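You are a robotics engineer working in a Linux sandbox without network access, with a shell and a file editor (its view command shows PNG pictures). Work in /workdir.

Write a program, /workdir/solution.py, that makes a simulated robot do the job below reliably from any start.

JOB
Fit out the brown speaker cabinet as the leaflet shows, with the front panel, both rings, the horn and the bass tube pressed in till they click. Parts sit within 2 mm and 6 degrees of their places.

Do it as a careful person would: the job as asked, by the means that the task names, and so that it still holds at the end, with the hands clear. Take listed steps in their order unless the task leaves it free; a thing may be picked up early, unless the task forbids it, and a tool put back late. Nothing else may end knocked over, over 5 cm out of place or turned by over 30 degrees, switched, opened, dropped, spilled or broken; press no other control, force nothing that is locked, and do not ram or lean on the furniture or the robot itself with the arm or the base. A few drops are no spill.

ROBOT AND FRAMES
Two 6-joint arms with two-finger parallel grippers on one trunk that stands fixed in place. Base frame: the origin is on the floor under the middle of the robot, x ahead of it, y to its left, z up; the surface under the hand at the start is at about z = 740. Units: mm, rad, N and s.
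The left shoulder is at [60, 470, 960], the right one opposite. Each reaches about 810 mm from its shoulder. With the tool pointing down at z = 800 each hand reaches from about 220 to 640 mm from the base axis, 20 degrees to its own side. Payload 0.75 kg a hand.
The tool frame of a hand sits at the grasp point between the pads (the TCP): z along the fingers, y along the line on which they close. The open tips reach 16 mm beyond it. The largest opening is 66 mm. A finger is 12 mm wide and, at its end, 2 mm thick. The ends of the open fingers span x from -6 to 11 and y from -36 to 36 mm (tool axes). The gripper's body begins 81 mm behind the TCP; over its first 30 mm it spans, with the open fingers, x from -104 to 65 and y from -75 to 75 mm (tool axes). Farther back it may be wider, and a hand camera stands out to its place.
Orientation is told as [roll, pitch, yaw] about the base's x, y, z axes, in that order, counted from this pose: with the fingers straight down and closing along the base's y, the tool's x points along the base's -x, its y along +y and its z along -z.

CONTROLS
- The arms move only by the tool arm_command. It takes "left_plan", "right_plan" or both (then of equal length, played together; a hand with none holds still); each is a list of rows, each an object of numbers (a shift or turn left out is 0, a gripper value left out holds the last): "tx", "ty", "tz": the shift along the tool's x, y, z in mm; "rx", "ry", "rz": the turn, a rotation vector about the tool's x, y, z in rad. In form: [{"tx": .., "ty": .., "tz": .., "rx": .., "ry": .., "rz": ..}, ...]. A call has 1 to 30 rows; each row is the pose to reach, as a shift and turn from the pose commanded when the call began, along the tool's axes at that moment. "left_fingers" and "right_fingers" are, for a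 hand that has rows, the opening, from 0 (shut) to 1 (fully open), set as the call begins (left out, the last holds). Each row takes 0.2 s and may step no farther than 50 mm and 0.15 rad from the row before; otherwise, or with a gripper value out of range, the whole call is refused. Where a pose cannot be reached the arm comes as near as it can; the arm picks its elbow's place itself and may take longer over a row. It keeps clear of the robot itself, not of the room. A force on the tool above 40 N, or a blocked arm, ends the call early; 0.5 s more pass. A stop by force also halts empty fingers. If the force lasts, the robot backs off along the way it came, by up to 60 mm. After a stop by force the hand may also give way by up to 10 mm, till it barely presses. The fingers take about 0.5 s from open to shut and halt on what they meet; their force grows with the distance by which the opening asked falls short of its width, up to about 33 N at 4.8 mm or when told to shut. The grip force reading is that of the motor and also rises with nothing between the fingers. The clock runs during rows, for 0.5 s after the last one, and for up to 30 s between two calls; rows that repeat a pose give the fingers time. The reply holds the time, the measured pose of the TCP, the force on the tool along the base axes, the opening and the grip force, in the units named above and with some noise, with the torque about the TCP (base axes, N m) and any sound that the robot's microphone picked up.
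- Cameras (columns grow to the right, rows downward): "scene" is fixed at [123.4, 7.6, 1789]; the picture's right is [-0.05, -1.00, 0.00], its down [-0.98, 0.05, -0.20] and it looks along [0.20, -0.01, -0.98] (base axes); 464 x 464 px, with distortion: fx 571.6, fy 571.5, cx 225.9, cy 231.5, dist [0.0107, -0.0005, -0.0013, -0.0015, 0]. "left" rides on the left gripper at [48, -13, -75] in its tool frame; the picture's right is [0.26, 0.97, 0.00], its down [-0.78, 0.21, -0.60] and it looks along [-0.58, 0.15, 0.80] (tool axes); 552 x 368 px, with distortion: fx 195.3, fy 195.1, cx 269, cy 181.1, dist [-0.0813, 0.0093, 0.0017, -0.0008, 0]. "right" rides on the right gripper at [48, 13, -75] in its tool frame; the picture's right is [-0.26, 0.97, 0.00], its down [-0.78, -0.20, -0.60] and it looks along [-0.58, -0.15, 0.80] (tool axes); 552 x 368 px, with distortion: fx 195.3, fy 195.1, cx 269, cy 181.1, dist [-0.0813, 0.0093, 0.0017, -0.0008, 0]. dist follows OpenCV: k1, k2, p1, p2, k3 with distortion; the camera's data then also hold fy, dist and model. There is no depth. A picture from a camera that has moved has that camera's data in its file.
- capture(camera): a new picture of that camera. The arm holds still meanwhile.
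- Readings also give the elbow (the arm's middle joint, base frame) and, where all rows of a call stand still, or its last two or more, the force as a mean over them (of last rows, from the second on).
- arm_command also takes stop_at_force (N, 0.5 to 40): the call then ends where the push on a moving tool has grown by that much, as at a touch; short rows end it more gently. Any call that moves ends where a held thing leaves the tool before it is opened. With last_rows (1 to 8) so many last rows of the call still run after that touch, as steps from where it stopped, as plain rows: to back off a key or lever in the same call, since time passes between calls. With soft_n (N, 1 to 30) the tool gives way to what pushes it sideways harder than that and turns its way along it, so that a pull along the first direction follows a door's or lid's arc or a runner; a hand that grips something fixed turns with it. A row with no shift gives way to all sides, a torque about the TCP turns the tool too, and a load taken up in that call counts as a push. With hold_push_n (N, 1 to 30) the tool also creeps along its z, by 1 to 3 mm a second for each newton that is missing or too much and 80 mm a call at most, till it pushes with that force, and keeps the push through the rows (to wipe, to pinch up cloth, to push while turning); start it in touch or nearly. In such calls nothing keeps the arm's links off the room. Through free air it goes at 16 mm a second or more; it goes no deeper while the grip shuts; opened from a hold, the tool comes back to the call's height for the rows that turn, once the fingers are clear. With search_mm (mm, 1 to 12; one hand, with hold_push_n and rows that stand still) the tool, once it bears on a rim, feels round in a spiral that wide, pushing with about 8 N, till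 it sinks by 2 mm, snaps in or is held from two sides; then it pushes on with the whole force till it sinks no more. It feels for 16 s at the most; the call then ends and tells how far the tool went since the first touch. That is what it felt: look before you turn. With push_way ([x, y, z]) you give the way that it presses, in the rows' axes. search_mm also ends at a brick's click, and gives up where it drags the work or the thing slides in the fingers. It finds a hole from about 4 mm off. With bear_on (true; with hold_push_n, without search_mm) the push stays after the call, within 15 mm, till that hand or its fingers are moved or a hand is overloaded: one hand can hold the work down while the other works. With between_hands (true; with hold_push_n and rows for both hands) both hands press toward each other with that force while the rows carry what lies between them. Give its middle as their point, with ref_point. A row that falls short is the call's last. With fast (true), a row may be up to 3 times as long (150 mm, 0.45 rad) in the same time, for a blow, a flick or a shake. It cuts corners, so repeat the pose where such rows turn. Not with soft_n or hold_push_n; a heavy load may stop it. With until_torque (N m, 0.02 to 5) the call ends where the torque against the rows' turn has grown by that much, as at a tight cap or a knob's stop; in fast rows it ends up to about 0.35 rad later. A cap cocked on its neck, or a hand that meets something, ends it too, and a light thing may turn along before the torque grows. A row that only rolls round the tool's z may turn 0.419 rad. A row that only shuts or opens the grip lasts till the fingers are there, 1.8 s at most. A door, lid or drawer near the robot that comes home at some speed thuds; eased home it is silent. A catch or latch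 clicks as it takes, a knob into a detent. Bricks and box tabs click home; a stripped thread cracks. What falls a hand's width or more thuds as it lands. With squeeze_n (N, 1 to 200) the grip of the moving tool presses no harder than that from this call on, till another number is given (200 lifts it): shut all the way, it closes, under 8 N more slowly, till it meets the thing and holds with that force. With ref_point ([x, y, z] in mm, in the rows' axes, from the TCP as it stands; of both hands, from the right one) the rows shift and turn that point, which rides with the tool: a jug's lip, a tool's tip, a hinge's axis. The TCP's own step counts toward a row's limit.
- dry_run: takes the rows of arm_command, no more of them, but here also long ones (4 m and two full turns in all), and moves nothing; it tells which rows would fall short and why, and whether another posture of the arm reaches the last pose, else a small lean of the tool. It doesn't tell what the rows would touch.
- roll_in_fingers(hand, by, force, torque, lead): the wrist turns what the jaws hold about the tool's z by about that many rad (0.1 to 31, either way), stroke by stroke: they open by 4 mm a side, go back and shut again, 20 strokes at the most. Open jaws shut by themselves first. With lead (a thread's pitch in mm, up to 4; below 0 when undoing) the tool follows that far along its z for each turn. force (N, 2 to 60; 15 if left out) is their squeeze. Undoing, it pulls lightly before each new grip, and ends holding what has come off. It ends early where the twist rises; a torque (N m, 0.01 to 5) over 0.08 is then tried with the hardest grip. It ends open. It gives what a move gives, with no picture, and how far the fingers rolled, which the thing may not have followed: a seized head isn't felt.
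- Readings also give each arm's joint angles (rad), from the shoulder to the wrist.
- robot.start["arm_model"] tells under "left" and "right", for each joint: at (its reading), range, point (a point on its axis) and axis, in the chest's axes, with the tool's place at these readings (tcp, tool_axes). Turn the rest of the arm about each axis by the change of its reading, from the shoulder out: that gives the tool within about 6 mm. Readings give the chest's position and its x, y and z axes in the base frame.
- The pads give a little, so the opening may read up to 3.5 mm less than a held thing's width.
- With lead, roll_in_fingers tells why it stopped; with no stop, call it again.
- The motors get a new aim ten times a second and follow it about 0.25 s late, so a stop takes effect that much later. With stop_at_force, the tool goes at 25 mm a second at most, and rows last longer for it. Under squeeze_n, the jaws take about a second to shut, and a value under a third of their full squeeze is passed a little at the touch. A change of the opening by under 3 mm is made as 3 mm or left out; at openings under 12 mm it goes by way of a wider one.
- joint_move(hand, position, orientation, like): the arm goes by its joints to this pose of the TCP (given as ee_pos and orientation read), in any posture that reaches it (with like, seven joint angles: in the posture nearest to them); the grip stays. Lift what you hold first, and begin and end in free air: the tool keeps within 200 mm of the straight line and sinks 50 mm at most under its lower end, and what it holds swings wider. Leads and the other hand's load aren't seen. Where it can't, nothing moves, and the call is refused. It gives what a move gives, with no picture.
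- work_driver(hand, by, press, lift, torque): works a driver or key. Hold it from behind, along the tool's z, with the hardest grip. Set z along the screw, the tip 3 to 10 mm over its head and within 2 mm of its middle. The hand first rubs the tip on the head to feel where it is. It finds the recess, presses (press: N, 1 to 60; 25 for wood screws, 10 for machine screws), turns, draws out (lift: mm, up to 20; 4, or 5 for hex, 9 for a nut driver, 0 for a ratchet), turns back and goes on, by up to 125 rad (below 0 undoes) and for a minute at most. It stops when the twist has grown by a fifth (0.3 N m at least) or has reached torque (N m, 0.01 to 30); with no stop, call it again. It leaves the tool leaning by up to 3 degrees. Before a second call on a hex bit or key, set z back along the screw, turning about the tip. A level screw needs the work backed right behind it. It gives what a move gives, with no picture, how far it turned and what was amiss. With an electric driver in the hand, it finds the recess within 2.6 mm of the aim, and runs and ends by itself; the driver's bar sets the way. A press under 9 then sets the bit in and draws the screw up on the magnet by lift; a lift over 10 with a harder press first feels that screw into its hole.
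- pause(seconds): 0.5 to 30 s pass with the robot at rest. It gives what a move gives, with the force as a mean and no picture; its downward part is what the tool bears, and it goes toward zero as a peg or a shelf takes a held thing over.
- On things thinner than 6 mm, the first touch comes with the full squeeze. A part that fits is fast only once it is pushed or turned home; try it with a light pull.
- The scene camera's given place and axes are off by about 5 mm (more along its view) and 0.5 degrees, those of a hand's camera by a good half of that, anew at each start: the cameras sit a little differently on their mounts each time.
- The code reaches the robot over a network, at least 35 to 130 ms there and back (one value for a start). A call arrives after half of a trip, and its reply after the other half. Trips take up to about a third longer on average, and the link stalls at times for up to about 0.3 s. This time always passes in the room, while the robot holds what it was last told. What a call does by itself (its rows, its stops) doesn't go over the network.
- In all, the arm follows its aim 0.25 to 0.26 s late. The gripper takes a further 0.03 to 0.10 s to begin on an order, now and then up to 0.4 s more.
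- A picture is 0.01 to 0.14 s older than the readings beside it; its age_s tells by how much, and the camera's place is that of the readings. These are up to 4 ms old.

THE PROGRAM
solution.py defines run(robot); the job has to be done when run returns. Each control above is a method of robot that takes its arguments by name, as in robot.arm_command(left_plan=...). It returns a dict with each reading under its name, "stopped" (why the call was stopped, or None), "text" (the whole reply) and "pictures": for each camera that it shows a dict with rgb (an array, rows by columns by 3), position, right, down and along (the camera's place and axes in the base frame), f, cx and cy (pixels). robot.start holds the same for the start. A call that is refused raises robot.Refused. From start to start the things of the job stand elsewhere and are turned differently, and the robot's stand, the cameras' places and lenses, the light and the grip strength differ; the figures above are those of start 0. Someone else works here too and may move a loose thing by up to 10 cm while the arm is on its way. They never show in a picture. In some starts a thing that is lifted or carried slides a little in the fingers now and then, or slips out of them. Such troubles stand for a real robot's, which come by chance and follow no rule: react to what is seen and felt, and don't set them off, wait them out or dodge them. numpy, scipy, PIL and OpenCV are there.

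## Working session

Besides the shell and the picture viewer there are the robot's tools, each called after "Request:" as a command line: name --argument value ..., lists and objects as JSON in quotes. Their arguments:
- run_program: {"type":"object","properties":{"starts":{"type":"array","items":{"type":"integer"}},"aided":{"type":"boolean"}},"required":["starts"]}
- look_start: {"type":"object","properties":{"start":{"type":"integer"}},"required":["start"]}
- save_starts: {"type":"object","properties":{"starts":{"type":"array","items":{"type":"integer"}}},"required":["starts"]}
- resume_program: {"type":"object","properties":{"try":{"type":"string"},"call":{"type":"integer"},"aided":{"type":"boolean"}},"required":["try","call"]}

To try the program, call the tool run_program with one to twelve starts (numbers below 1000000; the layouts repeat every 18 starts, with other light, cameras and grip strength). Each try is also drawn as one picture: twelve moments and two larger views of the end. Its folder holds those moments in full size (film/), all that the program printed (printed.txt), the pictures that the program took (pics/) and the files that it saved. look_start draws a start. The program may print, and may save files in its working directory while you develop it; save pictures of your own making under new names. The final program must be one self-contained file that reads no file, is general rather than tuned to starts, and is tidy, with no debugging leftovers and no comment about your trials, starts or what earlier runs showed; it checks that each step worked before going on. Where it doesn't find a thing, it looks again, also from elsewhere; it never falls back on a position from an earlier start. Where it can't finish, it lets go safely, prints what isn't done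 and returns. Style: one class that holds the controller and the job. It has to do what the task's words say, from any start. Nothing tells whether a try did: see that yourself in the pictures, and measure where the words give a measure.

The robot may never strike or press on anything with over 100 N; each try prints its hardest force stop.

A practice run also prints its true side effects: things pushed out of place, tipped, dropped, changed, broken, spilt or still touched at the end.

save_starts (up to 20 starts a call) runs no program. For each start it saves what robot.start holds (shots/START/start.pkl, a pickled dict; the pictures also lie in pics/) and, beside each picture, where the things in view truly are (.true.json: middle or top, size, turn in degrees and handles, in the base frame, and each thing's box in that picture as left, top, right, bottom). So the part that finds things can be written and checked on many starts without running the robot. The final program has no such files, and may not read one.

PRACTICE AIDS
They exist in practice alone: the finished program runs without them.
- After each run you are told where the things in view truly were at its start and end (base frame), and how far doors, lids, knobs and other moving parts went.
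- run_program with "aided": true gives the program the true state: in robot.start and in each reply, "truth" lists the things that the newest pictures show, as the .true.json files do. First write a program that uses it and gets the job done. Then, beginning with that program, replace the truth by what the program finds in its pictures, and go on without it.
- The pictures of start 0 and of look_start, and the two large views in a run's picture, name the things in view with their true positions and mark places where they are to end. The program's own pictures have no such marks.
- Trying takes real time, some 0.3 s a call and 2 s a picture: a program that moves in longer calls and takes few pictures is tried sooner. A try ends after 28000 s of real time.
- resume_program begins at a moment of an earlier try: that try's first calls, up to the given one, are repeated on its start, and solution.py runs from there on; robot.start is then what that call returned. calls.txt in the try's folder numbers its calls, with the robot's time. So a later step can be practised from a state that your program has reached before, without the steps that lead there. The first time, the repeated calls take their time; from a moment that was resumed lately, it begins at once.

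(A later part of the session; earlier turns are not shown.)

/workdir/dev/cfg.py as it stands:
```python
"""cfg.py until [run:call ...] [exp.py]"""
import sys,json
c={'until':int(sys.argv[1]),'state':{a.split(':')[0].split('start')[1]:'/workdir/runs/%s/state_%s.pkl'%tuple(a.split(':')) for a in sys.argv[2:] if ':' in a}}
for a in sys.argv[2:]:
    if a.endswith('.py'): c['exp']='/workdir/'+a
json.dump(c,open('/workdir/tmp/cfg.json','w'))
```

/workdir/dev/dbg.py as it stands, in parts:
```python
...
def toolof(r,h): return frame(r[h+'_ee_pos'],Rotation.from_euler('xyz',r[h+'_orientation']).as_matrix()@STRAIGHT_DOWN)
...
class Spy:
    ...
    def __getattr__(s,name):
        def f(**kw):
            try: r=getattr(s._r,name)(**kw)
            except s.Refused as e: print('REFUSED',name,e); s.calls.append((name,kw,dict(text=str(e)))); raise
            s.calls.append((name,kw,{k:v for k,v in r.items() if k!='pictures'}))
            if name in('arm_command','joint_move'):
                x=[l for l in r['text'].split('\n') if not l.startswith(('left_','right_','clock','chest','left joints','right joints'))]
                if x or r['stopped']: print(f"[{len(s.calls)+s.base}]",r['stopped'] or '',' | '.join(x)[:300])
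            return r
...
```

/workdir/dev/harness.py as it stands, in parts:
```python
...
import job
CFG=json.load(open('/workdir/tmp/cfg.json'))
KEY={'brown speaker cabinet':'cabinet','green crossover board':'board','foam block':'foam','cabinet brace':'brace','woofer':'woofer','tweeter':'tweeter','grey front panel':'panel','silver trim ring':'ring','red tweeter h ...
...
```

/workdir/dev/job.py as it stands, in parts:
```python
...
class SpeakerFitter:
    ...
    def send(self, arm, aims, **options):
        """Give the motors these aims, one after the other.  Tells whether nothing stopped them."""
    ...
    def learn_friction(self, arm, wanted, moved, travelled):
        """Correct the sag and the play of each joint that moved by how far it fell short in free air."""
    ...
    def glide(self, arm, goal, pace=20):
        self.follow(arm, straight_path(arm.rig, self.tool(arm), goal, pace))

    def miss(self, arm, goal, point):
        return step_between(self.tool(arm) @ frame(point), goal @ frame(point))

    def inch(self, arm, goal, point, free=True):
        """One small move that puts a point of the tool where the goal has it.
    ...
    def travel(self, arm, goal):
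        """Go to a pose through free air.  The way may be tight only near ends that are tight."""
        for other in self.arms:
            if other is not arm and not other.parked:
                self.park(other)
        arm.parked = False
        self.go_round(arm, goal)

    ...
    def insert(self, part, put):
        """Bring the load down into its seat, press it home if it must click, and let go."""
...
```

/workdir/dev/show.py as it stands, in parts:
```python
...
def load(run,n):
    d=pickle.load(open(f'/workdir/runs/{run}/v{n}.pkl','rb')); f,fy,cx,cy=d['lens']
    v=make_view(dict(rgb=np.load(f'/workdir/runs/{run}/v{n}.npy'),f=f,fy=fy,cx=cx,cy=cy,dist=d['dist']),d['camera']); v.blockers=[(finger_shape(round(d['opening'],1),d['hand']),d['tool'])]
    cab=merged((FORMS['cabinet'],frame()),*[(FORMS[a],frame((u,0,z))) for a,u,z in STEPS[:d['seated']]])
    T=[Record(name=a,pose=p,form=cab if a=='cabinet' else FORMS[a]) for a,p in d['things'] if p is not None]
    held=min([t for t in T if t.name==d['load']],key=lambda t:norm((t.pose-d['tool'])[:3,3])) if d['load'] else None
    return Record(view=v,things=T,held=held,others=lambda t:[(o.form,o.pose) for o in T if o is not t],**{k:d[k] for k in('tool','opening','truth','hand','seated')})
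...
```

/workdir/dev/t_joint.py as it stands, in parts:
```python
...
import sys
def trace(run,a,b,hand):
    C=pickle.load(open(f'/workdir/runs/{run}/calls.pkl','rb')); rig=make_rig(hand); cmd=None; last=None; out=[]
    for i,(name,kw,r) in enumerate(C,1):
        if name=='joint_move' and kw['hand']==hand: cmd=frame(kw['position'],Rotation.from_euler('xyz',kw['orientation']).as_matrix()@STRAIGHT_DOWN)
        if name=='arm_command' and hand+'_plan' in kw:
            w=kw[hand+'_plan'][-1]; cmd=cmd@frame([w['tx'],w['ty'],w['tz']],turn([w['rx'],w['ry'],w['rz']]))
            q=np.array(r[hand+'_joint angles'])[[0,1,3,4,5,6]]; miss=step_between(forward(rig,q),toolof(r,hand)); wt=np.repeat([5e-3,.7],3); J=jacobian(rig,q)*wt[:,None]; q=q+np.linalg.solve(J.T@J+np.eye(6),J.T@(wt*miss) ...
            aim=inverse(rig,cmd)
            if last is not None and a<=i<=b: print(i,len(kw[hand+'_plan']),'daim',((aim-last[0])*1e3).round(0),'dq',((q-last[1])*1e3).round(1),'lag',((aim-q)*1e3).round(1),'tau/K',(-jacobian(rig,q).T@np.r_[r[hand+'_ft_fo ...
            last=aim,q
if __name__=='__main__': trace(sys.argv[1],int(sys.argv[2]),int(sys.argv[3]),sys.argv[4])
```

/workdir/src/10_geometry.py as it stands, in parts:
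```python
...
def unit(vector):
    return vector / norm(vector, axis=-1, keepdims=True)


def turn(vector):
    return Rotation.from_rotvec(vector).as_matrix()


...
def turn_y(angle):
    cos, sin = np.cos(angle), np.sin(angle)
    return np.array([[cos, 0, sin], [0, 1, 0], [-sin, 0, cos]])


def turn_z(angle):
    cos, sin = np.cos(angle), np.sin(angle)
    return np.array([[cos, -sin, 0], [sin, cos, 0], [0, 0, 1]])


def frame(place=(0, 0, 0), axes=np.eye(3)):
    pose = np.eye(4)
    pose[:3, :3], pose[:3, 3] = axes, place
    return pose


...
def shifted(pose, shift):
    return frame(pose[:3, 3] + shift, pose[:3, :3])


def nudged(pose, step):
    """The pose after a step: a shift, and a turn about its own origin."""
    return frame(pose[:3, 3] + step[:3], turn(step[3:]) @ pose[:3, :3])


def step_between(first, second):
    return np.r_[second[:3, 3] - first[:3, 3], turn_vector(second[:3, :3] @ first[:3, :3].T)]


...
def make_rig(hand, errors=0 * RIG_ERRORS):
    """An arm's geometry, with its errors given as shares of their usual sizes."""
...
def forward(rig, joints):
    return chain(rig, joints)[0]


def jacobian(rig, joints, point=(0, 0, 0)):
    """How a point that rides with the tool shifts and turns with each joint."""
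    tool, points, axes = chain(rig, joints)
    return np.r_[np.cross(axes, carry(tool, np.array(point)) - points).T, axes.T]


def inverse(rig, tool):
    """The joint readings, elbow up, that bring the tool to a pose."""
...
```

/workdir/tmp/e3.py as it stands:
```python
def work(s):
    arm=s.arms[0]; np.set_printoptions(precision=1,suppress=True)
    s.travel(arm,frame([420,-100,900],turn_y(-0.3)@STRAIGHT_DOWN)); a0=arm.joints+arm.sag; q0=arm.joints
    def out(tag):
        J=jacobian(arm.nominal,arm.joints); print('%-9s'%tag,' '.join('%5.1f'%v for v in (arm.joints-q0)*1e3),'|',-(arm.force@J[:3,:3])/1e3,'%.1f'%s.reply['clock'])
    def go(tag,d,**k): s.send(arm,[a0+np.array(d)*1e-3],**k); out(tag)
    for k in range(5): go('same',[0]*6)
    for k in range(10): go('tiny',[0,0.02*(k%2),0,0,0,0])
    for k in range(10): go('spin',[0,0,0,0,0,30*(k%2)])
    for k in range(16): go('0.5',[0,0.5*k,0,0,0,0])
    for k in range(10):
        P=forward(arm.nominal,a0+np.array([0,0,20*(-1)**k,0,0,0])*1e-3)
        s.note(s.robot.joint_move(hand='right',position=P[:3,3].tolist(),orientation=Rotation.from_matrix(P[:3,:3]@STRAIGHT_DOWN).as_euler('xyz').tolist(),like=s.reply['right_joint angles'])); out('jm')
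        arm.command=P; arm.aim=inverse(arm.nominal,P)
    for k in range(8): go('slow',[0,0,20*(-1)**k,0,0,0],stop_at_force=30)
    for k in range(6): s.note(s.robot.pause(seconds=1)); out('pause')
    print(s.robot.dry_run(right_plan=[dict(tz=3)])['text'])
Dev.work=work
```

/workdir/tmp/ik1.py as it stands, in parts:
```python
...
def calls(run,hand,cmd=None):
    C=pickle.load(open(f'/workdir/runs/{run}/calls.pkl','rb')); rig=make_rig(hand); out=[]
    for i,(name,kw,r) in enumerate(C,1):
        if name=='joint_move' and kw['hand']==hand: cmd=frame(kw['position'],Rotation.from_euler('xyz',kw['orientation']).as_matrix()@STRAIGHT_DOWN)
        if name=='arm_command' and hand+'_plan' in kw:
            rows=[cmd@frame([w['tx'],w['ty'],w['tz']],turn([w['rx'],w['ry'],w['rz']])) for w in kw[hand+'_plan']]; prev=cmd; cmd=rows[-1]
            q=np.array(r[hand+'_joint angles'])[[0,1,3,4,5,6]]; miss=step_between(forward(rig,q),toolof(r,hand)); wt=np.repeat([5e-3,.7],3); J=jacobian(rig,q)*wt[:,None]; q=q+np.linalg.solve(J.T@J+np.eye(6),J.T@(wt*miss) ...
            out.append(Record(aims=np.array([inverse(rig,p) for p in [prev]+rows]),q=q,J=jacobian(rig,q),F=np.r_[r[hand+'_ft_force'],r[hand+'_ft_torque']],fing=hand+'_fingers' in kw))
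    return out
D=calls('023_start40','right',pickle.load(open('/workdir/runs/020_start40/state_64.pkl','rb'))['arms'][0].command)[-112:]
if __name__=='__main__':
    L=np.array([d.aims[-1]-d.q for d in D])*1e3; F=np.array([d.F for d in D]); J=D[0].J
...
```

```bash
cd /workdir/dev; sed -i 's/def trace(run,a,b,hand):/def trace(run,a,b,hand,state=None):/; s/cmd=None; last=None; out=\[\]/cmd=state and [x for x in pickle.load(open("\/workdir\/runs\/%s\/state_%s.pkl"%tuple(state.split(":")),"rb"))["arms"] if x.hand==hand][0].command; last=None/; s/sys.argv\[4\])/*sys.argv[4:])/' t_joint.py; python3 t_joint.py 027_start40 1 30 right 020_start40:64| cut -c1-135; echo; python3 t_joint.py 026_start40 1 26 right 020_start40:64 | cut -c1-135
```

```text
5 7 daim [   8.   60.  156.  -23. -197.   62.] dq [   8.3   58.8  138.7  -24.8 -195.3   67.6] lag [ 2.2 -7.7 -0.4 -3.2 -6.6  1.9] tau/K
6 4 daim [ -5.  22.  35. -11. -65.  18.] dq [ -0.2  24.4  33.6 -14.5 -66.4  20.9] lag [-2.8 -9.8  1.   0.  -5.5 -0.9] tau/K [-0.3  3.4 
7 1 daim [ 5.  2.  6. -0. -6.  3.] dq [-0.2  0.9  6.3  4.2 -7.5 -1.9] lag [ 2.9 -9.2  1.1 -4.2 -4.1  3.6] tau/K [ 1.4  3.2  2.9  2.9  1
8 1 daim [ 0.  3.  3. -0. -5.  1.] dq [-0.   0.6  5.8  3.6 -6.8 -1.5] lag [ 2.9 -6.4 -1.8 -8.1 -2.7  6.6] tau/K [0.7 2.7 2.6 1.9 1.4 0.
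9 1 daim [-0.  5.  2. -4. -6.  4.] dq [ 0.3  3.9  2.3 -0.1 -6.7 -0.1] lag [  2.3  -5.8  -1.9 -11.8  -1.6  10.3] tau/K [-0.5  2.   1.7  
10 1 daim [-0.  4.  2. -4. -6.  5.] dq [ 0.1  8.6 -0.1 -9.3 -0.2  3.8] lag [  2.2 -10.    0.7  -6.9  -7.   11.1] tau/K [ 0.2  3.4  2.9 
11 1 daim [ 0.  2.  4. -2. -7.  4.] dq [-0.3  3.5  0.4 -5.2 -1.7 12. ] lag [  2.5 -11.1   3.8  -3.3 -12.2   2.9] tau/K [-0.1  3.3  1.7 
12 1 daim [ 1.  2.  5. -0. -9.  3.] dq [ 0.2  0.6  3.1  0.4 -9.1  2.9] lag [  3.2  -9.5   6.1  -3.7 -11.8   3.5] tau/K [1.1 2.2 1.8 2.1
13 1 daim [-0.  4.  5. -2. -7.  0.] dq [  0.1   0.8  12.7  -4.9 -17.4   0.3] lag [ 3.  -6.7 -2.  -1.2 -1.7  3.1] tau/K [ 0.1  2.2  1.1 
14 22 daim [  -11.  -235.   186.   290.   214. -1357.] dq [   -3.7  -206.9   177.1   287.9   216.2 -1347.1] lag [ -4.6 -34.4   7.1   0.
15 1 daim [ 0.  0.  0. -0.  0.  0.] dq [-0.2 -0.1  0.2 -0.1  0.1 -0.1] lag [ -4.4 -34.2   6.8   0.5  -4.   -6.5] tau/K [ 1.7  1.4  6.  
16 4 daim [  8.  34.  37.   1. -71.  -0.] dq [  0.    8.2  44.1   0.  -69.4  -5.3] lag [ 3.5 -8.  -0.1  1.6 -5.3 -1.3] tau/K [ 0.4  1.8
17 1 daim [ 0. 13. -0.  1. -9.  0.] dq [  0.3  11.2   3.1   0.1 -14.4   0. ] lag [ 3.2 -6.  -3.2  2.8  0.1 -1.3] tau/K [-0.   2.3  1.9 
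18 1 daim [ 0.  5. -0. -0. -5. 12.] dq [ 0.   5.   1.7  3.3 -7.   1.1] lag [ 3.2 -5.8 -4.8 -0.7  2.   9.4] tau/K [-0.3  0.5  0.5  0.8 -
19 1 daim [-7.  5.  7. -0.  0.  2.] dq [-0.2  5.2  1.8 -0.2 -0.1  4. ] lag [-3.8 -6.1  0.5 -0.6  2.1  6.9] tau/K [-0.3  0.7 -0.6 -0.4 -
20 1 daim [-1.  5.  1. -0. -9.  0.] dq [ 0.1  6.7  1.8  0.1 -3.  -0. ] lag [-4.4 -7.8 -0.7 -0.7 -4.   7. ] tau/K [ 0.1  2.7  2.4 -0.1  
21 1 daim [-0.  3.  3. -0. -7. -0.] dq [-0.1  4.3  0.7 -0.3 -3.9  0.3] lag [-4.7 -8.7  1.1 -0.4 -7.5  6.6] tau/K [ 0.3  1.9  0.7  0.6 -
22 1 daim [-0.  3.  3. -0. -8. -0.] dq [-0.   5.5  0.3  0.2 -7.1 -0.1] lag [ -4.7 -10.9   4.2  -0.6  -8.5   6.7] tau/K [ 0.7  0.8  0.2 
23 1 daim [-0.  3.  4.  0. -8. -0.] dq [ 0.   2.2  2.  -0.2 -5.2  0. ] lag [ -5.  -10.5   6.5  -0.4 -11.3   6.7] tau/K [ 0.2  1.4  1.2 
24 14 daim [ -98.  191. -386.  -66. -317.  437.] dq [ -95.9  190.6 -362.9  -69.1 -320.8  446.7] lag [ -6.7 -10.1 -16.5   2.3  -7.4  -2.
25 4 daim [ -1.  15.  56.   2. -63. -11.] dq [ -1.5  10.3  45.6   4.9 -70.2  -9.2] lag [-5.9 -5.8 -6.3 -0.4  0.1 -4.7] tau/K [-1.8  3.9
26 1 daim [-1.  6.  0.  5. -5. -0.] dq [-1.4  6.4  1.6  0.4 -7.2 -1.8] lag [-5.9 -6.4 -7.9  3.9  2.5 -2.9] tau/K [-2.6  3.7  2.8 -1.7  
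27 1 daim [-0.  4.  2.  1. -0. -0.] dq [ 0.1  6.1  1.6 -0.3 -1.7  4. ] lag [-6.  -8.5 -7.1  5.6  4.2 -7. ] tau/K [-0.9  3.8  2.9 -0.7  
28 1 daim [ 0.  3.  1. -0. -8.  0.] dq [ -1.9   3.1   0.3  12.   -0.1 -11. ] lag [-4.1 -8.4 -6.3 -6.7 -3.8  4.1] tau/K [-2.6  2.   1.  
29 1 daim [ 12.   3.   3. -12.  -7.  13.] dq [ 3.   1.6 -0.2 -8.9 -1.2 11.1] lag [ 4.7 -6.8 -3.2 -9.5 -9.6  6.3] tau/K [1.1 4.3 3.8 1.6
30 1 daim [ 1.  4.  4. -6. -8.  4.] dq [  1.5   4.7   5.4  -7.5 -11.8   6.6] lag [ 3.8 -7.5 -4.3 -8.  -6.1  3.6] tau/K [ 0.8  1.5  0.9 

5 7 daim [   5.   30.  107.  -15. -133.   43.] dq [   8.9   35.5   96.6  -19.  -131.9   38.2] lag [ -0.1 -13.8  -7.6  -3.9  -4.6   8.1]
6 5 daim [  2.  25.  54. -11. -81.  24.] dq [  2.2  27.9  49.4 -11.1 -82.5  27.9] lag [ -0.6 -16.5  -3.4  -4.   -3.3   4.7] tau/K [ 1.6
7 1 daim [  0.  12.  15.  -2. -13.   4.] dq [ -0.    1.8  14.4  -3.2 -15.7   3.7] lag [-0.6 -6.3 -3.1 -2.9 -0.9  5. ] tau/K [ 1.5  3.3 
8 1 daim [ -0.   6.   8.  -2. -13.   4.] dq [ -0.2   8.1   5.9   0.2 -12.    0.3] lag [-0.4 -8.3 -1.4 -5.1 -2.1  8.8] tau/K [0.5 3.9 3.
9 1 daim [  0.   6.   7.  -2. -13.   4.] dq [  0.    5.3   7.7  -0.1 -12.1   2.9] lag [-0.4 -7.4 -1.9 -7.2 -3.   9.9] tau/K [-0.2  3.1 
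10 1 daim [ -0.   6.   7.  -2. -13.   4.] dq [  0.2   5.4   7.3  -4.  -13.5   5. ] lag [-0.6 -6.4 -2.2 -5.5 -2.5  9. ] tau/K [-1.9  1.3
11 1 daim [ -0.   7.   7.  -2. -13.   4.] dq [ -0.2   5.7   6.1  -1.4 -11.2   3.7] lag [-0.4 -5.5 -1.6 -6.3 -4.1  9.5] tau/K [-0.6  4. 
12 1 daim [  0.   7.   6.  -2. -13.   4.] dq [  0.1   7.1   6.2  -1.9 -12.1   3.3] lag [-0.5 -5.8 -1.4 -6.7 -4.7 10.3] tau/K [-1.3  2.7
13 1 daim [  0.   7.   6.  -2. -13.   4.] dq [ -0.2   9.6   0.8  -3.2 -10.7   4.6] lag [-0.3 -8.4  4.  -6.  -6.7 10. ] tau/K [1.1 3.2 2
14 1 daim [  0.   7.   6.  -2. -13.   4.] dq [ -0.1   6.6  11.2  -3.6 -15.6   6.6] lag [-0.2 -7.8 -1.4 -4.9 -3.5  7.7] tau/K [0.1 4.1 3
15 1 daim [ -0.   7.   6.  -3. -12.   4.] dq [ -0.1   5.9   7.1  -2.1 -13.9   2.7] lag [-0.1 -6.3 -3.  -5.3 -2.   9.3] tau/K [2.3 4.5 3
16 9 daim [  -0.  -98. -117.   32.  201.  -62.] dq [   0.3  -78.1 -102.8   35.2  192.7  -60.4] lag [ -0.7 -26.5 -17.6  -8.8   6.1   7.8
17 5 daim [ -0.  22.  43. -11. -85.  24.] dq [ -1.4   9.3  37.8 -15.9 -75.8  25.8] lag [  0.7 -14.  -11.9  -4.   -3.3   6.5] tau/K [ 0.
18 1 daim [ 0.  9. 13. -1. -7.  2.] dq [-0.3  2.   2.7 -1.5 -6.7 -0.2] lag [ 0.9 -7.  -1.9 -3.6 -3.3  8.7] tau/K [-0.1  1.1  1.4  0.4  
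19 1 daim [ 0.  3.  4. -1. -7.  2.] dq [ 0.4  4.   3.5 -1.7 -6.6  2.3] lag [ 0.6 -8.2 -1.3 -3.  -3.4  8.4] tau/K [ 0.1  1.3  0.1  0.1 -
20 1 daim [ 0.  3.  4. -1. -7.  2.] dq [-0.3  2.3  6.  -0.6 -8.1  3.3] lag [ 0.8 -7.6 -3.2 -3.4 -2.   7.2] tau/K [1.  2.7 2.7 1.9 2.  0
21 1 daim [ 0.  3.  4. -1. -7.  2.] dq [ 0.1  3.5  2.4 -1.7 -6.5  3.4] lag [ 0.8 -8.1 -1.6 -2.8 -2.2  5.9] tau/K [-0.6  2.7  1.4 -0.  -
22 1 daim [ 0.  3.  4. -1. -7.  2.] dq [ 0.5  4.3  3.9 -1.4 -6.7  2.3] lag [ 0.2 -9.5 -1.7 -2.4 -2.1  5.6] tau/K [ 0.2  3.7  3.7  1.5  
23 1 daim [ 0.  3.  4. -1. -7.  2.] dq [-0.8  0.3  7.2 -1.  -6.8  3.1] lag [ 1.  -6.8 -5.  -2.6 -1.8  4.6] tau/K [-0.8  2.6  2.4 -0.3  
24 1 daim [-0.  3.  4. -1. -7.  2.] dq [ 0.   3.1  3.  -0.6 -6.3  1.6] lag [ 1.  -6.8 -4.3 -3.1 -2.1  5. ] tau/K [0.7 2.8 2.  1.3 0.3 0
25 1 daim [ 0.  3.  4. -1. -7.  2.] dq [ 0.4  4.2  3.6 -2.1 -8.4  3.7] lag [ 0.5 -7.9 -4.2 -2.1 -0.2  3.4] tau/K [-0.6  2.8  2.2  0.3  
26 1 daim [ 0.  3.  4. -1. -7.  2.] dq [-0.2  5.3  1.2 -1.6 -6.8  1.4] lag [  0.7 -10.   -1.8  -1.7   0.1   4.1] tau/K [-0.2  3.6  2.7 
```

```bash
cd /workdir/dev; python3 t_joint.py 027_start40 6 13 right 020_start40:64| sed 's/daim.*lag/lag/' | cut -c1-135; cat ../runs/024_start40/printed.txt | cut -c1-110 | sed -n 1,66p
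```

```text
6 4 lag [-2.8 -9.8  1.   0.  -5.5 -0.9] tau/K [-0.3  3.4  3.3  0.9  2.7  0.6] t196.90
7 1 lag [ 2.9 -9.2  1.1 -4.2 -4.1  3.6] tau/K [ 1.4  3.2  2.9  2.9  1.3 -0.6] t197.70
8 1 lag [ 2.9 -6.4 -1.8 -8.1 -2.7  6.6] tau/K [0.7 2.7 2.6 1.9 1.4 0.6] t198.50
9 1 lag [  2.3  -5.8  -1.9 -11.8  -1.6  10.3] tau/K [-0.5  2.   1.7  0.1  0.9  0. ] t199.30
10 1 lag [  2.2 -10.    0.7  -6.9  -7.   11.1] tau/K [ 0.2  3.4  2.9  1.1  1.5 -0.1] t200.00
11 1 lag [  2.5 -11.1   3.8  -3.3 -12.2   2.9] tau/K [-0.1  3.3  1.7  0.4 -0.9  0.1] t200.80
12 1 lag [  3.2  -9.5   6.1  -3.7 -11.8   3.5] tau/K [1.1 2.2 1.8 2.1 0.6 0.8] t201.60
13 1 lag [ 3.  -6.7 -2.  -1.2 -1.7  3.1] tau/K [ 0.1  2.2  1.1  0.5 -0.3  0.9] t202.40
same        0.1   0.2  -0.2  -0.4  -1.2   0.1 | [0.1 0.5 0. ] 196.7
same        0.2   0.3  -0.1  -0.4  -1.2   0.1 | [-0.3  0.   0.3] 197.5
same        0.1   0.5  -0.1   0.1  -1.0   0.3 | [ 0.4  0.  -0.1] 198.3
same       -0.0   0.4  -0.0   0.1  -0.9   0.3 | [0.  0.3 0.4] 199.0
same        0.1   0.5   0.1   0.2  -0.9   0.4 | [-0.1  0.3  0.1] 199.9
tiny        0.1   0.6   0.1   0.2  -1.0   0.4 | [0.1 0.5 0.1] 200.6
tiny        0.0   0.5   0.2   0.2  -0.1   0.3 | [ 0.3 -0.4 -0.9] 201.4
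tiny        0.1   0.6   0.1   0.2  -0.2   0.4 | [ 0.4 -0.3 -0.9] 202.2
tiny        0.1   0.6   0.1   0.2  -0.2   0.4 | [ 0.1 -0.5 -1. ] 203.0
tiny        0.2   1.2  -0.5   0.2  -0.1   0.4 | [ 0.8 -0.5 -1.1] 203.7
tiny        0.2   1.2  -0.5   0.2  -0.1   0.4 | [ 0.5 -0.3 -0.8] 204.5
tiny        0.3   1.7  -1.5   0.3   0.4   0.4 | [ 0.2  0.  -0.6] 205.3
tiny        0.3   1.7  -1.5   0.3   0.4   0.4 | [ 0.3 -0.3 -0.7] 206.1
tiny        0.4   1.8  -1.7   0.3   0.3   0.4 | [ 0.1  0.1 -0.5] 206.8
tiny        0.4   1.8  -1.7   0.3   0.3   0.4 | [ 0.5  0.1 -0.6] 207.6
spin        0.5   1.8  -1.8   0.3   0.2   0.4 | [ 0.1 -0.6 -1. ] 208.4
spin        1.0   1.5  -1.7   5.1   0.2  20.1 | [-0.1  0.3 -0.1] 209.1
spin        1.0   1.5  -1.9   5.1   2.3   3.7 | [ 0.5 -0.7 -1. ] 209.9
spin        0.9   1.7  -2.1   5.5   2.3  20.7 | [-0.2 -0.4 -0.2] 210.7
spin        0.7   1.6  -1.7   5.1   2.7   4.3 | [-0.  -0.2 -0.8] 211.4
spin       -0.0   1.7  -1.4   5.3   2.7  23.4 | [ 0.5 -0.2 -0.4] 212.2
spin        0.4   1.7  -0.6   3.2  -3.3   3.9 | [-0.5  0.2  0.2] 213.0
spin        0.6   1.6  -0.3   3.3   4.0  26.7 | [ 0.9 -0.3 -0.8] 213.8
spin        0.6   2.1   0.1   1.4  -4.7   9.6 | [0.2 0.1 0.2] 214.7
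spin        0.6   2.1   0.1   1.7  -3.0  23.4 | [ 0.2 -0.1  0.3] 215.5
0.5         0.6   1.8   0.6   1.7  -0.5   6.3 | [-0.2  0.1 -0.5] 216.3
0.5         0.8   1.7   0.6   1.4   1.0   4.1 | [0.3 0.8 0.2] 217.0
0.5         0.8   1.7   0.6   1.4   1.0   4.1 | [-0.5  0.6 -0.1] 217.8
0.5         0.8   1.9   0.7   1.4   1.0   4.1 | [-0.6  0.1 -0.1] 218.6
0.5         0.8   1.9   0.7   1.4   1.0   4.1 | [ 0.3  0.  -0.4] 219.3
0.5         0.8   2.0   0.4   1.4   0.8   4.1 | [0.1 0.7 0.3] 220.1
0.5         0.8   2.7  -0.0   1.4   0.9   4.2 | [ 0.1  0.2 -0.3] 220.9
0.5         0.8   2.7  -0.0   1.4   0.9   4.2 | [-0.1  0.3  0. ] 221.7
0.5         0.8   2.8   0.0   1.4   0.9   4.2 | [0.3 0.5 0. ] 222.4
0.5         0.9   2.8   0.1   1.4   0.9   4.2 | [-0.   0.6  0.1] 223.2
0.5         0.9   2.9   0.2   1.4   0.9   4.2 | [0.1 0.5 0.2] 224.0
0.5         0.8   3.0   0.0   1.5  -2.6   4.2 | [-0.1  0.   0.6] 224.8
0.5         0.8   3.0   0.5   1.7  -4.1   4.2 | [-0.6  0.7  0.9] 225.5
0.5         0.8   3.3   0.5   1.5  -4.1   4.2 | [-0.   0.1  0.3] 226.3
0.5         0.7   3.3   0.8   1.9  -4.0   2.8 | [-0.3  0.6  0.6] 227.1
0.5         0.7   3.3   1.6   1.9  -5.0   2.8 | [-0.1  0.7  0.9] 227.8
jm          0.5   3.6   9.1   3.5   3.3   2.8 | [-0.3  0.5  0.7] 228.6
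jm          0.4   3.9 -12.5   3.1   2.3  -1.1 | [ 0.5 -0.2 -1.2] 229.4
jm          0.4   3.3  13.5   3.3  -1.3  -0.8 | [-0.3  0.6  1. ] 230.2
jm          0.3   3.6 -17.1   3.1   8.1  -0.8 | [-0.  -1.1 -1.7] 231.0
jm          0.7   3.3  12.3  -0.1   0.5  -0.9 | [-0.9  0.8  0.9] 231.8
jm          0.2   4.0 -15.7   4.9   4.4  -2.7 | [-0.6 -0.4 -1. ] 232.7
jm          0.1   3.8  14.4   3.2   0.4  -2.8 | [ 0.1 -0.6 -0. ] 233.5
jm          0.4   3.5 -13.9   4.8   2.6  -2.8 | [-0.1 -0.7 -1.2] 234.3
jm          0.2   3.8  10.0   3.1   2.1  -3.0 | [-0.2  0.2  0.7] 235.1
jm          0.0   4.4 -12.5   1.1   4.4  -2.8 | [ 0.3 -0.7 -1.1] 235.9
slow        0.6   4.3  12.2   3.5  -1.3  -2.8 | [-0.5  0.3  0.9] 237.1
slow        0.2   3.5  -6.8   2.9   0.7  -2.7 | [ 0.4 -0.6 -1. ] 238.4
slow       -0.2   4.0  10.6   4.9  -0.4  -2.8 | [-0.3  0.5  0.7] 239.7
slow        0.2   3.6 -14.4   1.1   4.0  -2.6 | [ 0.5 -0.6 -1.3] 240.9
slow        0.0   3.6  21.7   4.7  -6.0  -3.2 | [-0.1  0.4  1. ] 242.2
slow        0.2   3.7  -4.2   1.6  -2.8  -2.6 | [-0.2 -0.6 -1.1] 243.5
slow        0.3   3.6  14.3   1.4  -5.5  -2.5 | [-0.5  0.4  0.6] 244.7
slow       -0.4   3.6 -12.6   3.2   0.7  -4.4 | [ 0.3 -0.3 -1. ] 246.0
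pause      -0.3   3.6 -13.6   3.0  -0.6  -4.7 | [ 0.6 -0.2 -0.6] 247.6
pause      -0.5   3.7 -13.9   2.9  -0.7  -4.7 | [ 0.5 -0.4 -0.8] 249.1
pause      -1.0   3.4 -14.1   3.0  -1.1  -4.9 | [ 0.4  0.2 -0.2] 250.7
pause      -1.0   3.9 -15.3   3.0  -0.6  -5.0 | [ 0.4  0.  -0.3] 252.2
pause      -1.0   3.8 -15.7   2.5  -0.9  -5.0 | [-0.   0.  -0.2] 253.8
pause      -1.0   3.7 -15.9   2.5  -1.0  -5.0 | [-0.2 -0.3 -0.5] 255.3
every row is in reach
```

```bash
cd /workdir/dev; cat > ../tmp/ik2.py <<'EOF'
import sys; sys.path.insert(0,'/workdir/dev')
from dbg import *
rig=make_rig('right')
def seq(run):
    C=pickle.load(open(f'/workdir/runs/{run}/calls.pkl','rb')); cmd=[x for x in pickle.load(open("/workdir/runs/020_start40/state_64.pkl","rb"))["arms"] if x.hand=='right'][0].command; out=[]
    for name,kw,r in C:
        if name=='arm_command' and 'right_plan' in kw:
            rows=[cmd@frame([w['tx'],w['ty'],w['tz']],turn([w['rx'],w['ry'],w['rz']])) for w in kw['right_plan']]; cmd=rows[-1]
            q=np.array(r['right_joint angles'])[[0,1,3,4,5,6]]; miss=step_between(forward(rig,q),toolof(r,'right')); wt=np.repeat([5e-3,.7],3); J=jacobian(rig,q)*wt[:,None]; q=q+np.linalg.solve(J.T@J+np.eye(6),J.T@(wt*miss))
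            out.append((rows,q,jacobian(rig,q).T@np.r_[r['right_ft_force'],np.multiply(r['right_ft_torque'],1e3)]))
    return out
if __name__=='__main__':
  for run in ('027_start40','026_start40'):
    S=seq(run); D=[]; cur=[]
    for k,(rows,q,tau) in enumerate(S):
        if len(rows)<=3 and k>3: cur.append(np.r_[inverse(rig,rows[-1])-q,step_between(S[k-1][0][-1],rows[-1])])
        else:
            if len(cur)>=7: D.append(np.array(cur))
            cur=[]
    L=np.vstack([d[1:,:6]-d[1:,:6].mean(0) for d in D])*1e3
    print(run,len(D),'sd',L.std(0)); print(np.corrcoef(L.T))
    L1=np.vstack([np.c_[d[1:-1,:6]-d[1:,:6].mean(0),d[2:,:6]-d[1:,:6].mean(0)] for d in D]); print('auto',[np.corrcoef(L1[:,j],L1[:,6+j])[0,1].round(2) for j in range(6)])
EOF
python3 ../tmp/ik2.py
```

```text
027_start40 16 sd [3.72 1.4  2.41 2.51 2.88 2.85]
[[ 1.    0.13 -0.11 -0.22  0.11  0.21]
 [ 0.13  1.   -0.62  0.25  0.48 -0.06]
 [-0.11 -0.62  1.   -0.3  -0.59  0.09]
 [-0.22  0.25 -0.3   1.    0.32 -0.61]
 [ 0.11  0.48 -0.59  0.32  1.   -0.3 ]
 [ 0.21 -0.06  0.09 -0.61 -0.3   1.  ]]
auto [np.float64(0.27), np.float64(0.1), np.float64(0.27), np.float64(0.03), np.float64(0.16), np.float64(0.25)]
026_start40 23 sd [1.78 2.12 3.85 0.92 2.   1.24]
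[[ 1.    0.07  0.22 -0.35 -0.04  0.22]
 [ 0.07  1.   -0.46 -0.1   0.45 -0.02]
 [ 0.22 -0.46  1.   -0.06 -0.55 -0.05]
 [-0.35 -0.1  -0.06  1.    0.06 -0.52]
 [-0.04  0.45 -0.55  0.06  1.   -0.07]
 [ 0.22 -0.02 -0.05 -0.52 -0.07  1.  ]]
auto [np.float64(0.47), np.float64(-0.05), np.float64(-0.38), np.float64(0.41), np.float64(0.2), np.float64(0.23)]
```

```bash
cd /workdir/dev; cat > ../tmp/ik3.py <<'EOF'
import sys; sys.path.insert(0,'/workdir/tmp')
from ik2 import *
from multiprocessing import Pool
D=[]
for run in ('027_start40','026_start40'):
    S=seq(run); cur=[]; i=0
    for k,(rows,q,tau) in enumerate(S):
        if len(rows)<=3 and k>3: cur.append(k)
        if len(rows)>3 or k==len(S)-1:
            if len(cur)>=7:
                i+=1
                if run.startswith('027') or i%4: D.append(S[cur[0]-2:cur[-1]+1])
            cur=[]
def sim(d,lam,w,tol,rtol,meas):
    a=inverse(rig,d[0][0][-1]); out=[]; W=np.repeat([1e-3,w],3); last=d[0][1]
    for rows,q,_ in d[1:]:
        if meas: a=last.copy()
        for T in rows:
            for it in range(30):
                e=step_between(forward(rig,a),T)
                if norm(e[:3])<tol and norm(e[3:])<rtol: break
                J=jacobian(rig,a)*W[:,None]; a=a+J.T@np.linalg.solve(J@J.T+lam**2*np.eye(6),W*e)
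        out.append(a-q); last=q
    L=np.array(out)[2:]*1e3; t=np.arange(len(L)); return L-np.polyval(np.polyfit(t,L,1),t[:,None])
def score(p): return p,np.vstack([sim(d,*p) for d in D]).std(0)
if __name__=='__main__':
    print(len(D),score((0.001,1,0.01,1e-4,0)))
    P=list(product((0.03,0.05,0.1,0.2),(0.3,1),(0.5,1,1.5,2,3),(0.01,),(0,1)))
    R=Pool(2).map(score,P); R.sort(key=lambda r:r[1][[1,2,4]].sum())
    for r in R[:8]: print(r)
EOF
export OMP_NUM_THREADS=1; time python3 ../tmp/ik3.py
```

```text
35 ((0.001, 1, 0.01, 0.0001, 0), array([1.79, 1.08, 1.66, 1.32, 1.64, 1.42]))
((0.2, 0.3, 0.5, 0.01, 0), array([1.69, 1.1 , 1.63, 1.3 , 1.62, 1.34]))
((0.03, 1, 0.5, 0.01, 0), array([1.77, 1.08, 1.66, 1.32, 1.65, 1.41]))
((0.1, 1, 0.5, 0.01, 0), array([1.74, 1.11, 1.65, 1.31, 1.63, 1.36]))
((0.03, 0.3, 0.5, 0.01, 0), array([1.77, 1.08, 1.66, 1.31, 1.65, 1.39]))
((0.05, 1, 0.5, 0.01, 0), array([1.75, 1.09, 1.65, 1.32, 1.66, 1.4 ]))
((0.03, 1, 0.5, 0.01, 1), array([1.78, 1.09, 1.66, 1.33, 1.66, 1.41]))
((0.03, 1, 1.5, 0.01, 1), array([1.78, 1.09, 1.66, 1.33, 1.66, 1.41]))
((0.03, 1, 1, 0.01, 1), array([1.78, 1.09, 1.66, 1.33, 1.66, 1.41]))
real	0m6.634s
user	0m12.120s
sys	0m0.068s
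```

```bash
cd /workdir; cat > tmp/e6.py <<'EOF'
def work(s):
    arm=s.arms[0]; np.set_printoptions(precision=1,suppress=True,linewidth=220); rng=np.random.default_rng(0); LOG={}
    P0=frame([420,-100,850],turn_y(-0.3)@STRAIGHT_DOWN)
    modes=dict(plain=(4,0,0,1),lat=(4,.5,0,1),rot=(4,0,2e-3,1),plain2=(2,0,0,1),rep=(4,.5,2e-3,3),both=(4,.5,2e-3,1),small=(1,0,0,1))
    for rep in range(2):
        for m,(d,l,r,n) in modes.items():
            s.travel(arm,shifted(P0,95*Z)); s.glide(arm,shifted(P0,70*Z)); C=arm.command; E=[]
            for k in range(14):
                G=nudged(C,np.r_[rng.normal(size=2)*l,-d*(k+1),rng.normal(size=3)*r]); s.send(arm,[inverse(arm.nominal,G)]*n); E.append((arm.aim-arm.joints)*1e3)
            E=np.array(E)[2:]; t=np.arange(len(E)); LOG.setdefault(m,[]).append(E-np.polyval(np.polyfit(t,E,1),t[:,None])); print(m,E[:,4])
    for m,E in LOG.items(): print(m,np.vstack(E).std(0))
Dev.work=work
EOF
python3 dev/cfg.py 12 020_start40:64 tmp/e6.py
```

```text
(no output)
```

Request:
resume_program --try "020_start40" --call 64

```text
start 40: the program ran to its end; ended at 407 s after 228 calls; force stops 0; side effects: none; picture: runs/028_start40/film.png
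truly, at the start (base frame, mm): brown speaker cabinet middle [408.0, -143.0, 771.0], turned -93.0 degrees; green crossover board middle [298.0, 31.0, 751.0], turned -49.0 degrees; foam block middle [535.0, 155.0, 758.0], turned -144.0 degrees; cabinet brace middle [477.0, 61.0, 768.0], turned -99.0 degrees; cabinet brace middle [524.0, 53.0, 768.0], turned -99.0 degrees; woofer middle [293.0, -350.0, 756.0], turned 70.0 degrees; woofer middle [519.0, -353.0, 756.0], turned -142.0 degrees; tweeter middle [326.0, -419.0, 752.0], turned 106.0 degrees; grey front panel middle [429.0, -266.0, 748.0], turned -88.0 degrees; silver trim ring middle [322.0, -45.0, 745.0], turned -94.0 degrees; silver trim ring middle [421.0, -33.0, 745.0], turned 65.0 degrees; red tweeter horn middle [518.0, -40.0, 747.0], turned 96.0 degrees; black bass tube middle [395.0, 80.0, 754.0], turned -109.0 degrees; brace stand middle [500.0, 57.0, 748.0], turned -99.0 degrees; black heat sink middle [375.0, 245.0, 758.0], turned -82.0 degrees; red fuse middle [310.0, 295.0, 756.0], turned -90.0 degrees
truly, at the end (base frame, mm): brown speaker cabinet middle [408.0, -143.0, 771.0], turned -93.0 degrees; green crossover board middle [298.0, 31.0, 751.0], turned -49.0 degrees; foam block middle [535.0, 155.0, 758.0], turned -144.0 degrees; cabinet brace middle [477.0, 61.0, 768.0], turned -99.0 degrees; cabinet brace middle [524.0, 53.0, 768.0], turned -99.0 degrees; woofer middle [293.0, -350.0, 756.0], turned 70.0 degrees; woofer middle [519.0, -353.0, 756.0], turned -142.0 degrees; tweeter middle [326.0, -419.0, 752.0], turned 106.0 degrees; grey front panel middle [429.0, -266.0, 748.0], turned -88.0 degrees; silver trim ring middle [322.0, -45.0, 745.0], turned -94.0 degrees; silver trim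 ring middle [421.0, -33.0, 745.0], turned 65.0 degrees; red tweeter horn middle [518.0, -40.0, 747.0], turned 96.0 degrees; black bass tube middle [395.0, 80.0, 754.0], turned -109.0 degrees; speaker leaflet middle [631.0, -120.0, 887.0], turned -90.0 degrees; brace stand middle [500.0, 57.0, 748.0], turned -99.0 degrees; mixer chassis middle [375.0, 580.0, 764.0], turned -90.0 degrees
plain [ -6.9  -5.2  -8.9 -10.7 -10.2  -7.6  -6.8  -4.9  -4.6  -6.5  -7.3  -6.9]
lat [-1.2  0.6 -0.3 -1.9 -1.6 -0.9 -1.1  0.8  0.9  0.1 -1.2 -0.4]
rot [ -6.1   0.5  -5.7   1.7  -7.1 -10.3  -6.2  -6.7  -6.2  -7.    3.5  -3. ]
plain2 [-0.1 -1.7 -1.8 -0.4 -2.5 -3.8 -4.5 -2.6 -3.6 -3.3 -3.3 -4.2]
rep [ -5.6  -4.5  -7.3  -3.9 -10.4  -8.1  -1.7  -3.   -6.9  -2.9  -6.2   0.7]
both [-3.5  0.3 -4.6 -7.8 -5.4 -8.1 -5.4 -6.5 -1.3 -5.4 -3.7 -6.3]
small [-6.8 -6.4 -5.  -8.  -8.  -8.4 -8.4 -7.  -7.2 -6.7 -5.8 -4.3]
plain [-6.7 -7.4 -7.  -7.6 -8.1 -7.  -6.9 -8.6 -6.9 -7.9 -5.4 -5.4]
lat [ 0.6 -0.5 -1.3 -0.8 -1.1 -2.2 -1.2  1.  -0.7 -0.2 -0.4  2.8]
rot [ -6.5  -7.3 -10.7  -7.7 -10.5  -5.   -5.   -1.6  -5.2  -1.   -3.9  -3.1]
plain2 [-5.2 -5.6 -7.6 -5.8 -5.3 -7.8 -8.4 -7.3 -6.2 -7.5 -7.9 -8. ]
rep [-4.3 -8.9 -4.6 -6.7 -5.6 -4.9 -9.8 -3.4 -6.5 -5.9 -2.8 -9.2]
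both [-7.2 -9.2 -4.9 -6.8 -6.1 -4.1 -6.2 -6.8 -3.8 -5.6 -9.7 -3.7]
small [ -8.9  -8.1  -7.2  -9.3 -10.5  -9.7 -10.7 -13.2  -8.7 -10.3 -10.8  -9.9]
plain [0.2 1.  2.1 0.5 1.4 0.9]
lat [0.8 1.3 2.2 0.5 1.  0.8]
rot [0.6 1.4 2.5 1.9 3.2 2.9]
plain2 [0.2 1.1 1.6 0.4 0.9 0.9]
rep [0.8 1.4 2.2 1.9 2.4 2. ]
both [1.1 1.5 2.3 2.8 2.1 3.1]
small [0.2 0.7 1.4 0.4 1.2 0.8]
 292   407s pictures 22 real 133 cpu 1
```

```bash
cd /workdir/dev; cat > ../tmp/ik4.py <<'EOF'
import sys; sys.path.insert(0,'/workdir/tmp')
from ik2 import *
np.set_printoptions(precision=1,suppress=True,linewidth=200)
S=seq('028_start40'); P0=frame([420,-100,850],turn_y(-0.3)@STRAIGHT_DOWN)
for k,(rows,q,tau) in enumerate(S):
    if 16<k<70 and (k%16 in(0,1,2,3,4,5,6) or 34<k<52):
        c=step_between(P0,rows[-1]); m=step_between(P0,forward(rig,q)); print(k,len(rows),'cmd',c[:3],c[3:]*1e3,'meas-cmd',m[:3]-c[:3],'meas',m[3:]*1e3,'lag',(inverse(rig,rows[-1])-q)*1e3)
EOF
python3 ../tmp/ik4.py
```

```text
17 8 cmd [ -0.5   6.4 102.4] [30.5 -5.4  5.8] meas-cmd [ -3.5  -5.3 -16.4] meas [ 3.7 22.6  1.9] lag [  2.9 -16.1 -23.9  -4.8   1.6   0. ]
18 4 cmd [-0.2  4.9 76. ] [25.2 -6.9 -0.7] meas-cmd [-0.5 -2.3 -4.8] meas [15.9  2.  -1.6] lag [ 2.7 -5.5 -5.5 -1.8 -1.2  2.8]
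19 1 cmd [-0.2  5.3 72. ] [25.2 -6.9 -0.7] meas-cmd [-0.6 -2.8 -4.5] meas [16.6  2.2 -2.3] lag [ 3.3 -3.7 -7.7 -2.3 -0.5  2.8]
20 1 cmd [-0.9  4.6 68. ] [25.2 -6.9 -0.7] meas-cmd [-0.4 -2.7 -4.5] meas [16.3  1.8 -1.7] lag [ 3.3 -4.6 -6.1 -2.1 -1.   3.5]
21 1 cmd [-0.1  4.6 64. ] [25.2 -6.9 -0.7] meas-cmd [-0.8 -2.1 -4.2] meas [17.5  1.9 -2. ] lag [ 2.2 -4.5 -5.3 -2.7 -1.2  2.4]
22 1 cmd [ 0.1  5.2 60. ] [25.2 -6.9 -0.7] meas-cmd [-0.7 -2.3 -5.6] meas [15.6  1.9 -1.9] lag [ 2.2 -6.7 -6.5 -1.1  0.6  1.4]
32 1 cmd [ 0.3  5.6 20. ] [25.2 -6.9 -0.7] meas-cmd [-1.7 -3.5 -6.9] meas [11.8  4.1 -2.8] lag [ 1.7 -7.7 -9.3 -0.2 -0.4 -0.1]
33 8 cmd [  3.5   5.8 105.5] [ 34.9 -10.5  -8.3] meas-cmd [ -4.7  -2.2 -17.8] meas [ 6.1 16.3 -6.4] lag [ -3.5 -22.  -19.   -2.4   1.5  -1.1]
34 4 cmd [ 0.8  1.8 73.2] [18.8 -0.4 -7.8] meas-cmd [-2.6  0.6 -4.1] meas [ 8.7 10.9 -0.6] lag [-3.5 -7.9  1.3 -4.4 -7.1  7. ]
35 1 cmd [ 0.8  1.8 69.2] [19.6  0.4 -7.2] meas-cmd [-2.7  0.7 -3.6] meas [ 9.5 11.5 -0.3] lag [-3.9 -7.7  2.5 -4.4 -8.4  6.6]
36 1 cmd [ 0.8  1.8 65.2] [18.6 -1.9 -5.6] meas-cmd [-2.7  0.6 -3.8] meas [ 8.4 11.9 -1.2] lag [ -3.   -9.1   4.7  -6.8 -11.2   6.6]
37 1 cmd [ 0.8  1.8 61.2] [17.1 -1.4 -7.8] meas-cmd [-2.9  0.2 -4.1] meas [ 8.3 11.7 -0.8] lag [-2.5 -6.6 -0.7 -7.1 -6.1  8.8]
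38 1 cmd [ 0.8  1.8 57.2] [ 18.6  -2.8 -12.6] meas-cmd [-3.3 -0.8 -4.7] meas [10.7  8.6 -5.2] lag [-2.1 -2.9 -9.2 -5.5  0.5  7.4]
39 1 cmd [ 0.8  1.8 53.2] [17.8 -0.8 -4.2] meas-cmd [-3.4 -1.  -4.8] meas [ 7.1 11.3 -4.7] lag [-3.1 -5.2 -5.5 -3.2 -5.7 -1.2]
40 1 cmd [ 0.8  1.8 49.2] [15.8  2.9 -6. ] meas-cmd [-3.  -0.2 -5. ] meas [ 8.9 11.6 -2.3] lag [-3.4 -5.1 -7.1 -2.5  1.7  0.9]
41 1 cmd [ 0.8  1.8 45.2] [20.7  0.4 -6.6] meas-cmd [-3.6 -0.9 -4.9] meas [ 6.3 12.6  0.5] lag [-3.9 -6.3 -4.3 -2.4 -7.1  6.1]
42 1 cmd [ 0.8  1.8 41.2] [20.9 -4.2 -8.2] meas-cmd [-3.2 -1.4 -3.8] meas [ 8.4  9.  -7. ] lag [ -2.2  -4.9  -2.5  -4.4 -10.3   3.4]
43 1 cmd [ 0.8  1.8 37.2] [20.1 -0.8 -8.7] meas-cmd [-3.3 -1.6 -3.5] meas [ 8.3  8.9 -5.7] lag [-2.9 -2.3 -6.5 -1.3 -6.2  2.2]
44 1 cmd [ 0.8  1.8 33.2] [21.6  0.3 -8.7] meas-cmd [-3.1 -1.4 -3.5] meas [ 8.8  9.2 -5.1] lag [-3.4 -3.1 -5.4  0.1 -6.7  2. ]
45 1 cmd [ 0.8  1.8 29.2] [21.  -0.5 -8.4] meas-cmd [-3.3 -1.7 -4.5] meas [ 7.   9.8 -4.7] lag [-3.1 -4.6 -6.1 -0.3 -6.2  2.4]
46 1 cmd [ 0.8  1.8 25.2] [17.7 -1.3 -6.6] meas-cmd [-3.  -1.4 -4.6] meas [ 5.5 10.6 -5.1] lag [-2.3 -5.9 -3.7 -3.1 -7.   2.4]
47 1 cmd [ 0.8  1.8 21.2] [15.6  1.1 -6.2] meas-cmd [-3.6 -2.3 -4.4] meas [ 7.5  8.9 -4.8] lag [ -2.3   0.4 -15.3  -0.2   3.5  -1.6]
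48 1 cmd [ 0.8  1.8 17.2] [16.2 -1.3 -5. ] meas-cmd [-3.3 -1.9 -4. ] meas [ 7.3  9.1 -6.3] lag [-2.  -2.2 -8.8 -2.8 -3.  -1.3]
49 9 cmd [  0.5   6.6 104.1] [29.8 -7.6 -0.2] meas-cmd [ -2.2  -5.5 -15. ] meas [-3.8 17.3 -5. ] lag [  2.6 -19.5 -14.3   1.5  -8.2  -0.4]
50 4 cmd [-1.7  4.4 72.2] [24.4 -0.3 -2.6] meas-cmd [-1.  -1.9 -3.4] meas [14.9 12.8 -2.5] lag [ 2.6 -5.5 -0.1 -6.5 -8.7  7.1]
51 1 cmd [-1.7  4.4 70.2] [24.4 -0.3 -2.6] meas-cmd [-1.3 -2.3 -4.3] meas [15.4 13.2 -2.5] lag [ 3.  -4.9 -4.  -6.8 -5.3  6.8]
52 1 cmd [-1.7  4.4 68.2] [24.4 -0.3 -2.6] meas-cmd [-1.4 -2.1 -4.7] meas [14.8 13.6 -3.1] lag [ 2.4 -6.3 -3.1 -6.6 -5.8  5.6]
53 1 cmd [-1.7  4.4 66.2] [24.4 -0.3 -2.6] meas-cmd [-1.4 -2.5 -5.1] meas [16.  11.1 -2.7] lag [ 2.5 -4.1 -8.7 -4.6 -0.1  4.2]
54 1 cmd [-1.7  4.4 64.2] [24.4 -0.3 -2.6] meas-cmd [-1.1 -2.3 -3.5] meas [17.7  9.4 -3.1] lag [ 2.6 -2.2 -6.6 -4.4 -1.7  4.2]
64 1 cmd [-1.7  4.4 44.2] [24.4 -0.3 -2.6] meas-cmd [-1.6 -2.3 -3.4] meas [16.7  9.9 -5.2] lag [ 1.5 -2.6 -5.4 -4.1 -4.2  1.7]
65 8 cmd [  3.    5.4 103. ] [32.8 -8.9 -4.5] meas-cmd [ -5.8  -2.4 -13.4] meas [12.  14.9 -2.9] lag [ -4.  -10.4 -23.7  -5.    2.8  -1.7]
66 4 cmd [ 1.2  3.1 74.1] [ 25.   -1.2 -11.2] meas-cmd [-3.8 -0.1 -3.5] meas [15.9 14.1 -6.5] lag [-3.2 -4.5 -1.6 -8.4 -9.4  6.5]
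67 3 cmd [ 1.5  2.9 70.1] [ 24.6  -2.3 -17.1] meas-cmd [-3.7 -0.3 -3.9] meas [ 16.7  11.  -10.5] lag [-2.9 -2.7 -6.3 -7.4 -3.9  7.3]
68 3 cmd [ 1.3  2.6 66.1] [23.  -2.5 -9.7] meas-cmd [-3.4 -0.1 -3.7] meas [ 16.6  10.4 -10.4] lag [-3.2 -4.2 -3.3 -6.7 -5.8 -0.3]
69 3 cmd [ 0.6  2.4 62.1] [ 26.3   0.3 -13.1] meas-cmd [-2.7  0.1 -4.1] meas [ 16.8  10.  -10.8] lag [-3.6 -6.8 -1.1 -2.3 -5.6  1. ]
```

```bash
cd /workdir; cat > tmp/e7.py <<'EOF'
def work(s):
    arm=s.arms[0]; np.set_printoptions(precision=1,suppress=True,linewidth=220); pt=np.array([0,0,30.]); LOG={}; rng=np.random.default_rng(0)
    def C(G,k,rows,gain):
        m=s.miss(arm,G,pt); J=jacobian(arm.rig,arm.joints,pt); t=unit(J[:3,0]); r=np.cross(t,Z)
        g=max(1/(k+1),gain); shift=g*(m[:3]@r)*r+m[2]*Z; aims=[inverse(arm.nominal,shifted(arm.command,shift*(i+1)/rows)) for i in range(rows)]
        side=m[:3]@t
        if abs(side)>0.4:
            w=np.sign(side)
            for a in aims: a[0]=arm.joints[0]+side/norm(J[:3,0])+arm.play[0]*w
            arm.ways[0]=w; want=arm.joints+np.r_[side/norm(J[:3,0]),0,0,0,0,0]
        s.send(arm,aims)
        if abs(side)>0.4: s.learn_friction(arm,want,[1,0,0,0,0,0],0)
    for rep in range(2):
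      for mode in ('C1','C5','kick'):
        for P0 in (frame([420,-100,860],turn_y(-0.3)@STRAIGHT_DOWN),frame([330,-140,860],turn_z(1.2)@STRAIGHT_DOWN),frame([480,-60,860],turn_z(0.7)@turn_y(-0.5)@STRAIGHT_DOWN)):
            s.travel(arm,shifted(P0,50*Z+rng.normal(size=3)*2)); s.glide(arm,shifted(P0,28*Z)); E=[s.miss(arm,shifted(P0,28*Z),pt)]
            for k in range(10):
                G=shifted(P0,(25.5-2.5*k)*Z)
                if mode=='kick':
                    o=s.send; s.send=lambda a,aims:o(a,[aims[0]+[0,0,0,0,0,-.008*(arm.ways[5] or 1)],aims[0]]); s.inch(arm,G,pt); del s.send
                else: C(G,k,int(mode[1]),0.4)
                E.append(s.miss(arm,G,pt))
            E=np.array(E); t=unit(jacobian(arm.rig,arm.joints,pt)[:3,0]); R=np.c_[E[:,:3]@np.cross(t,Z),E[:,:3]@t]; LOG.setdefault(mode,[]).append(R); print(mode,'r',R[:,0],'t',R[:,1],'rot',(1e3*norm(E[-1,3:6])).round())
    for m,A in LOG.items(): print(m,np.sqrt((np.array(A)[:,4:]**2).mean((0,1))).round(2).tolist())
Dev.work=work
EOF
python3 dev/cfg.py 12 020_start40:64 tmp/e7.py
```

```text
(no output)
```

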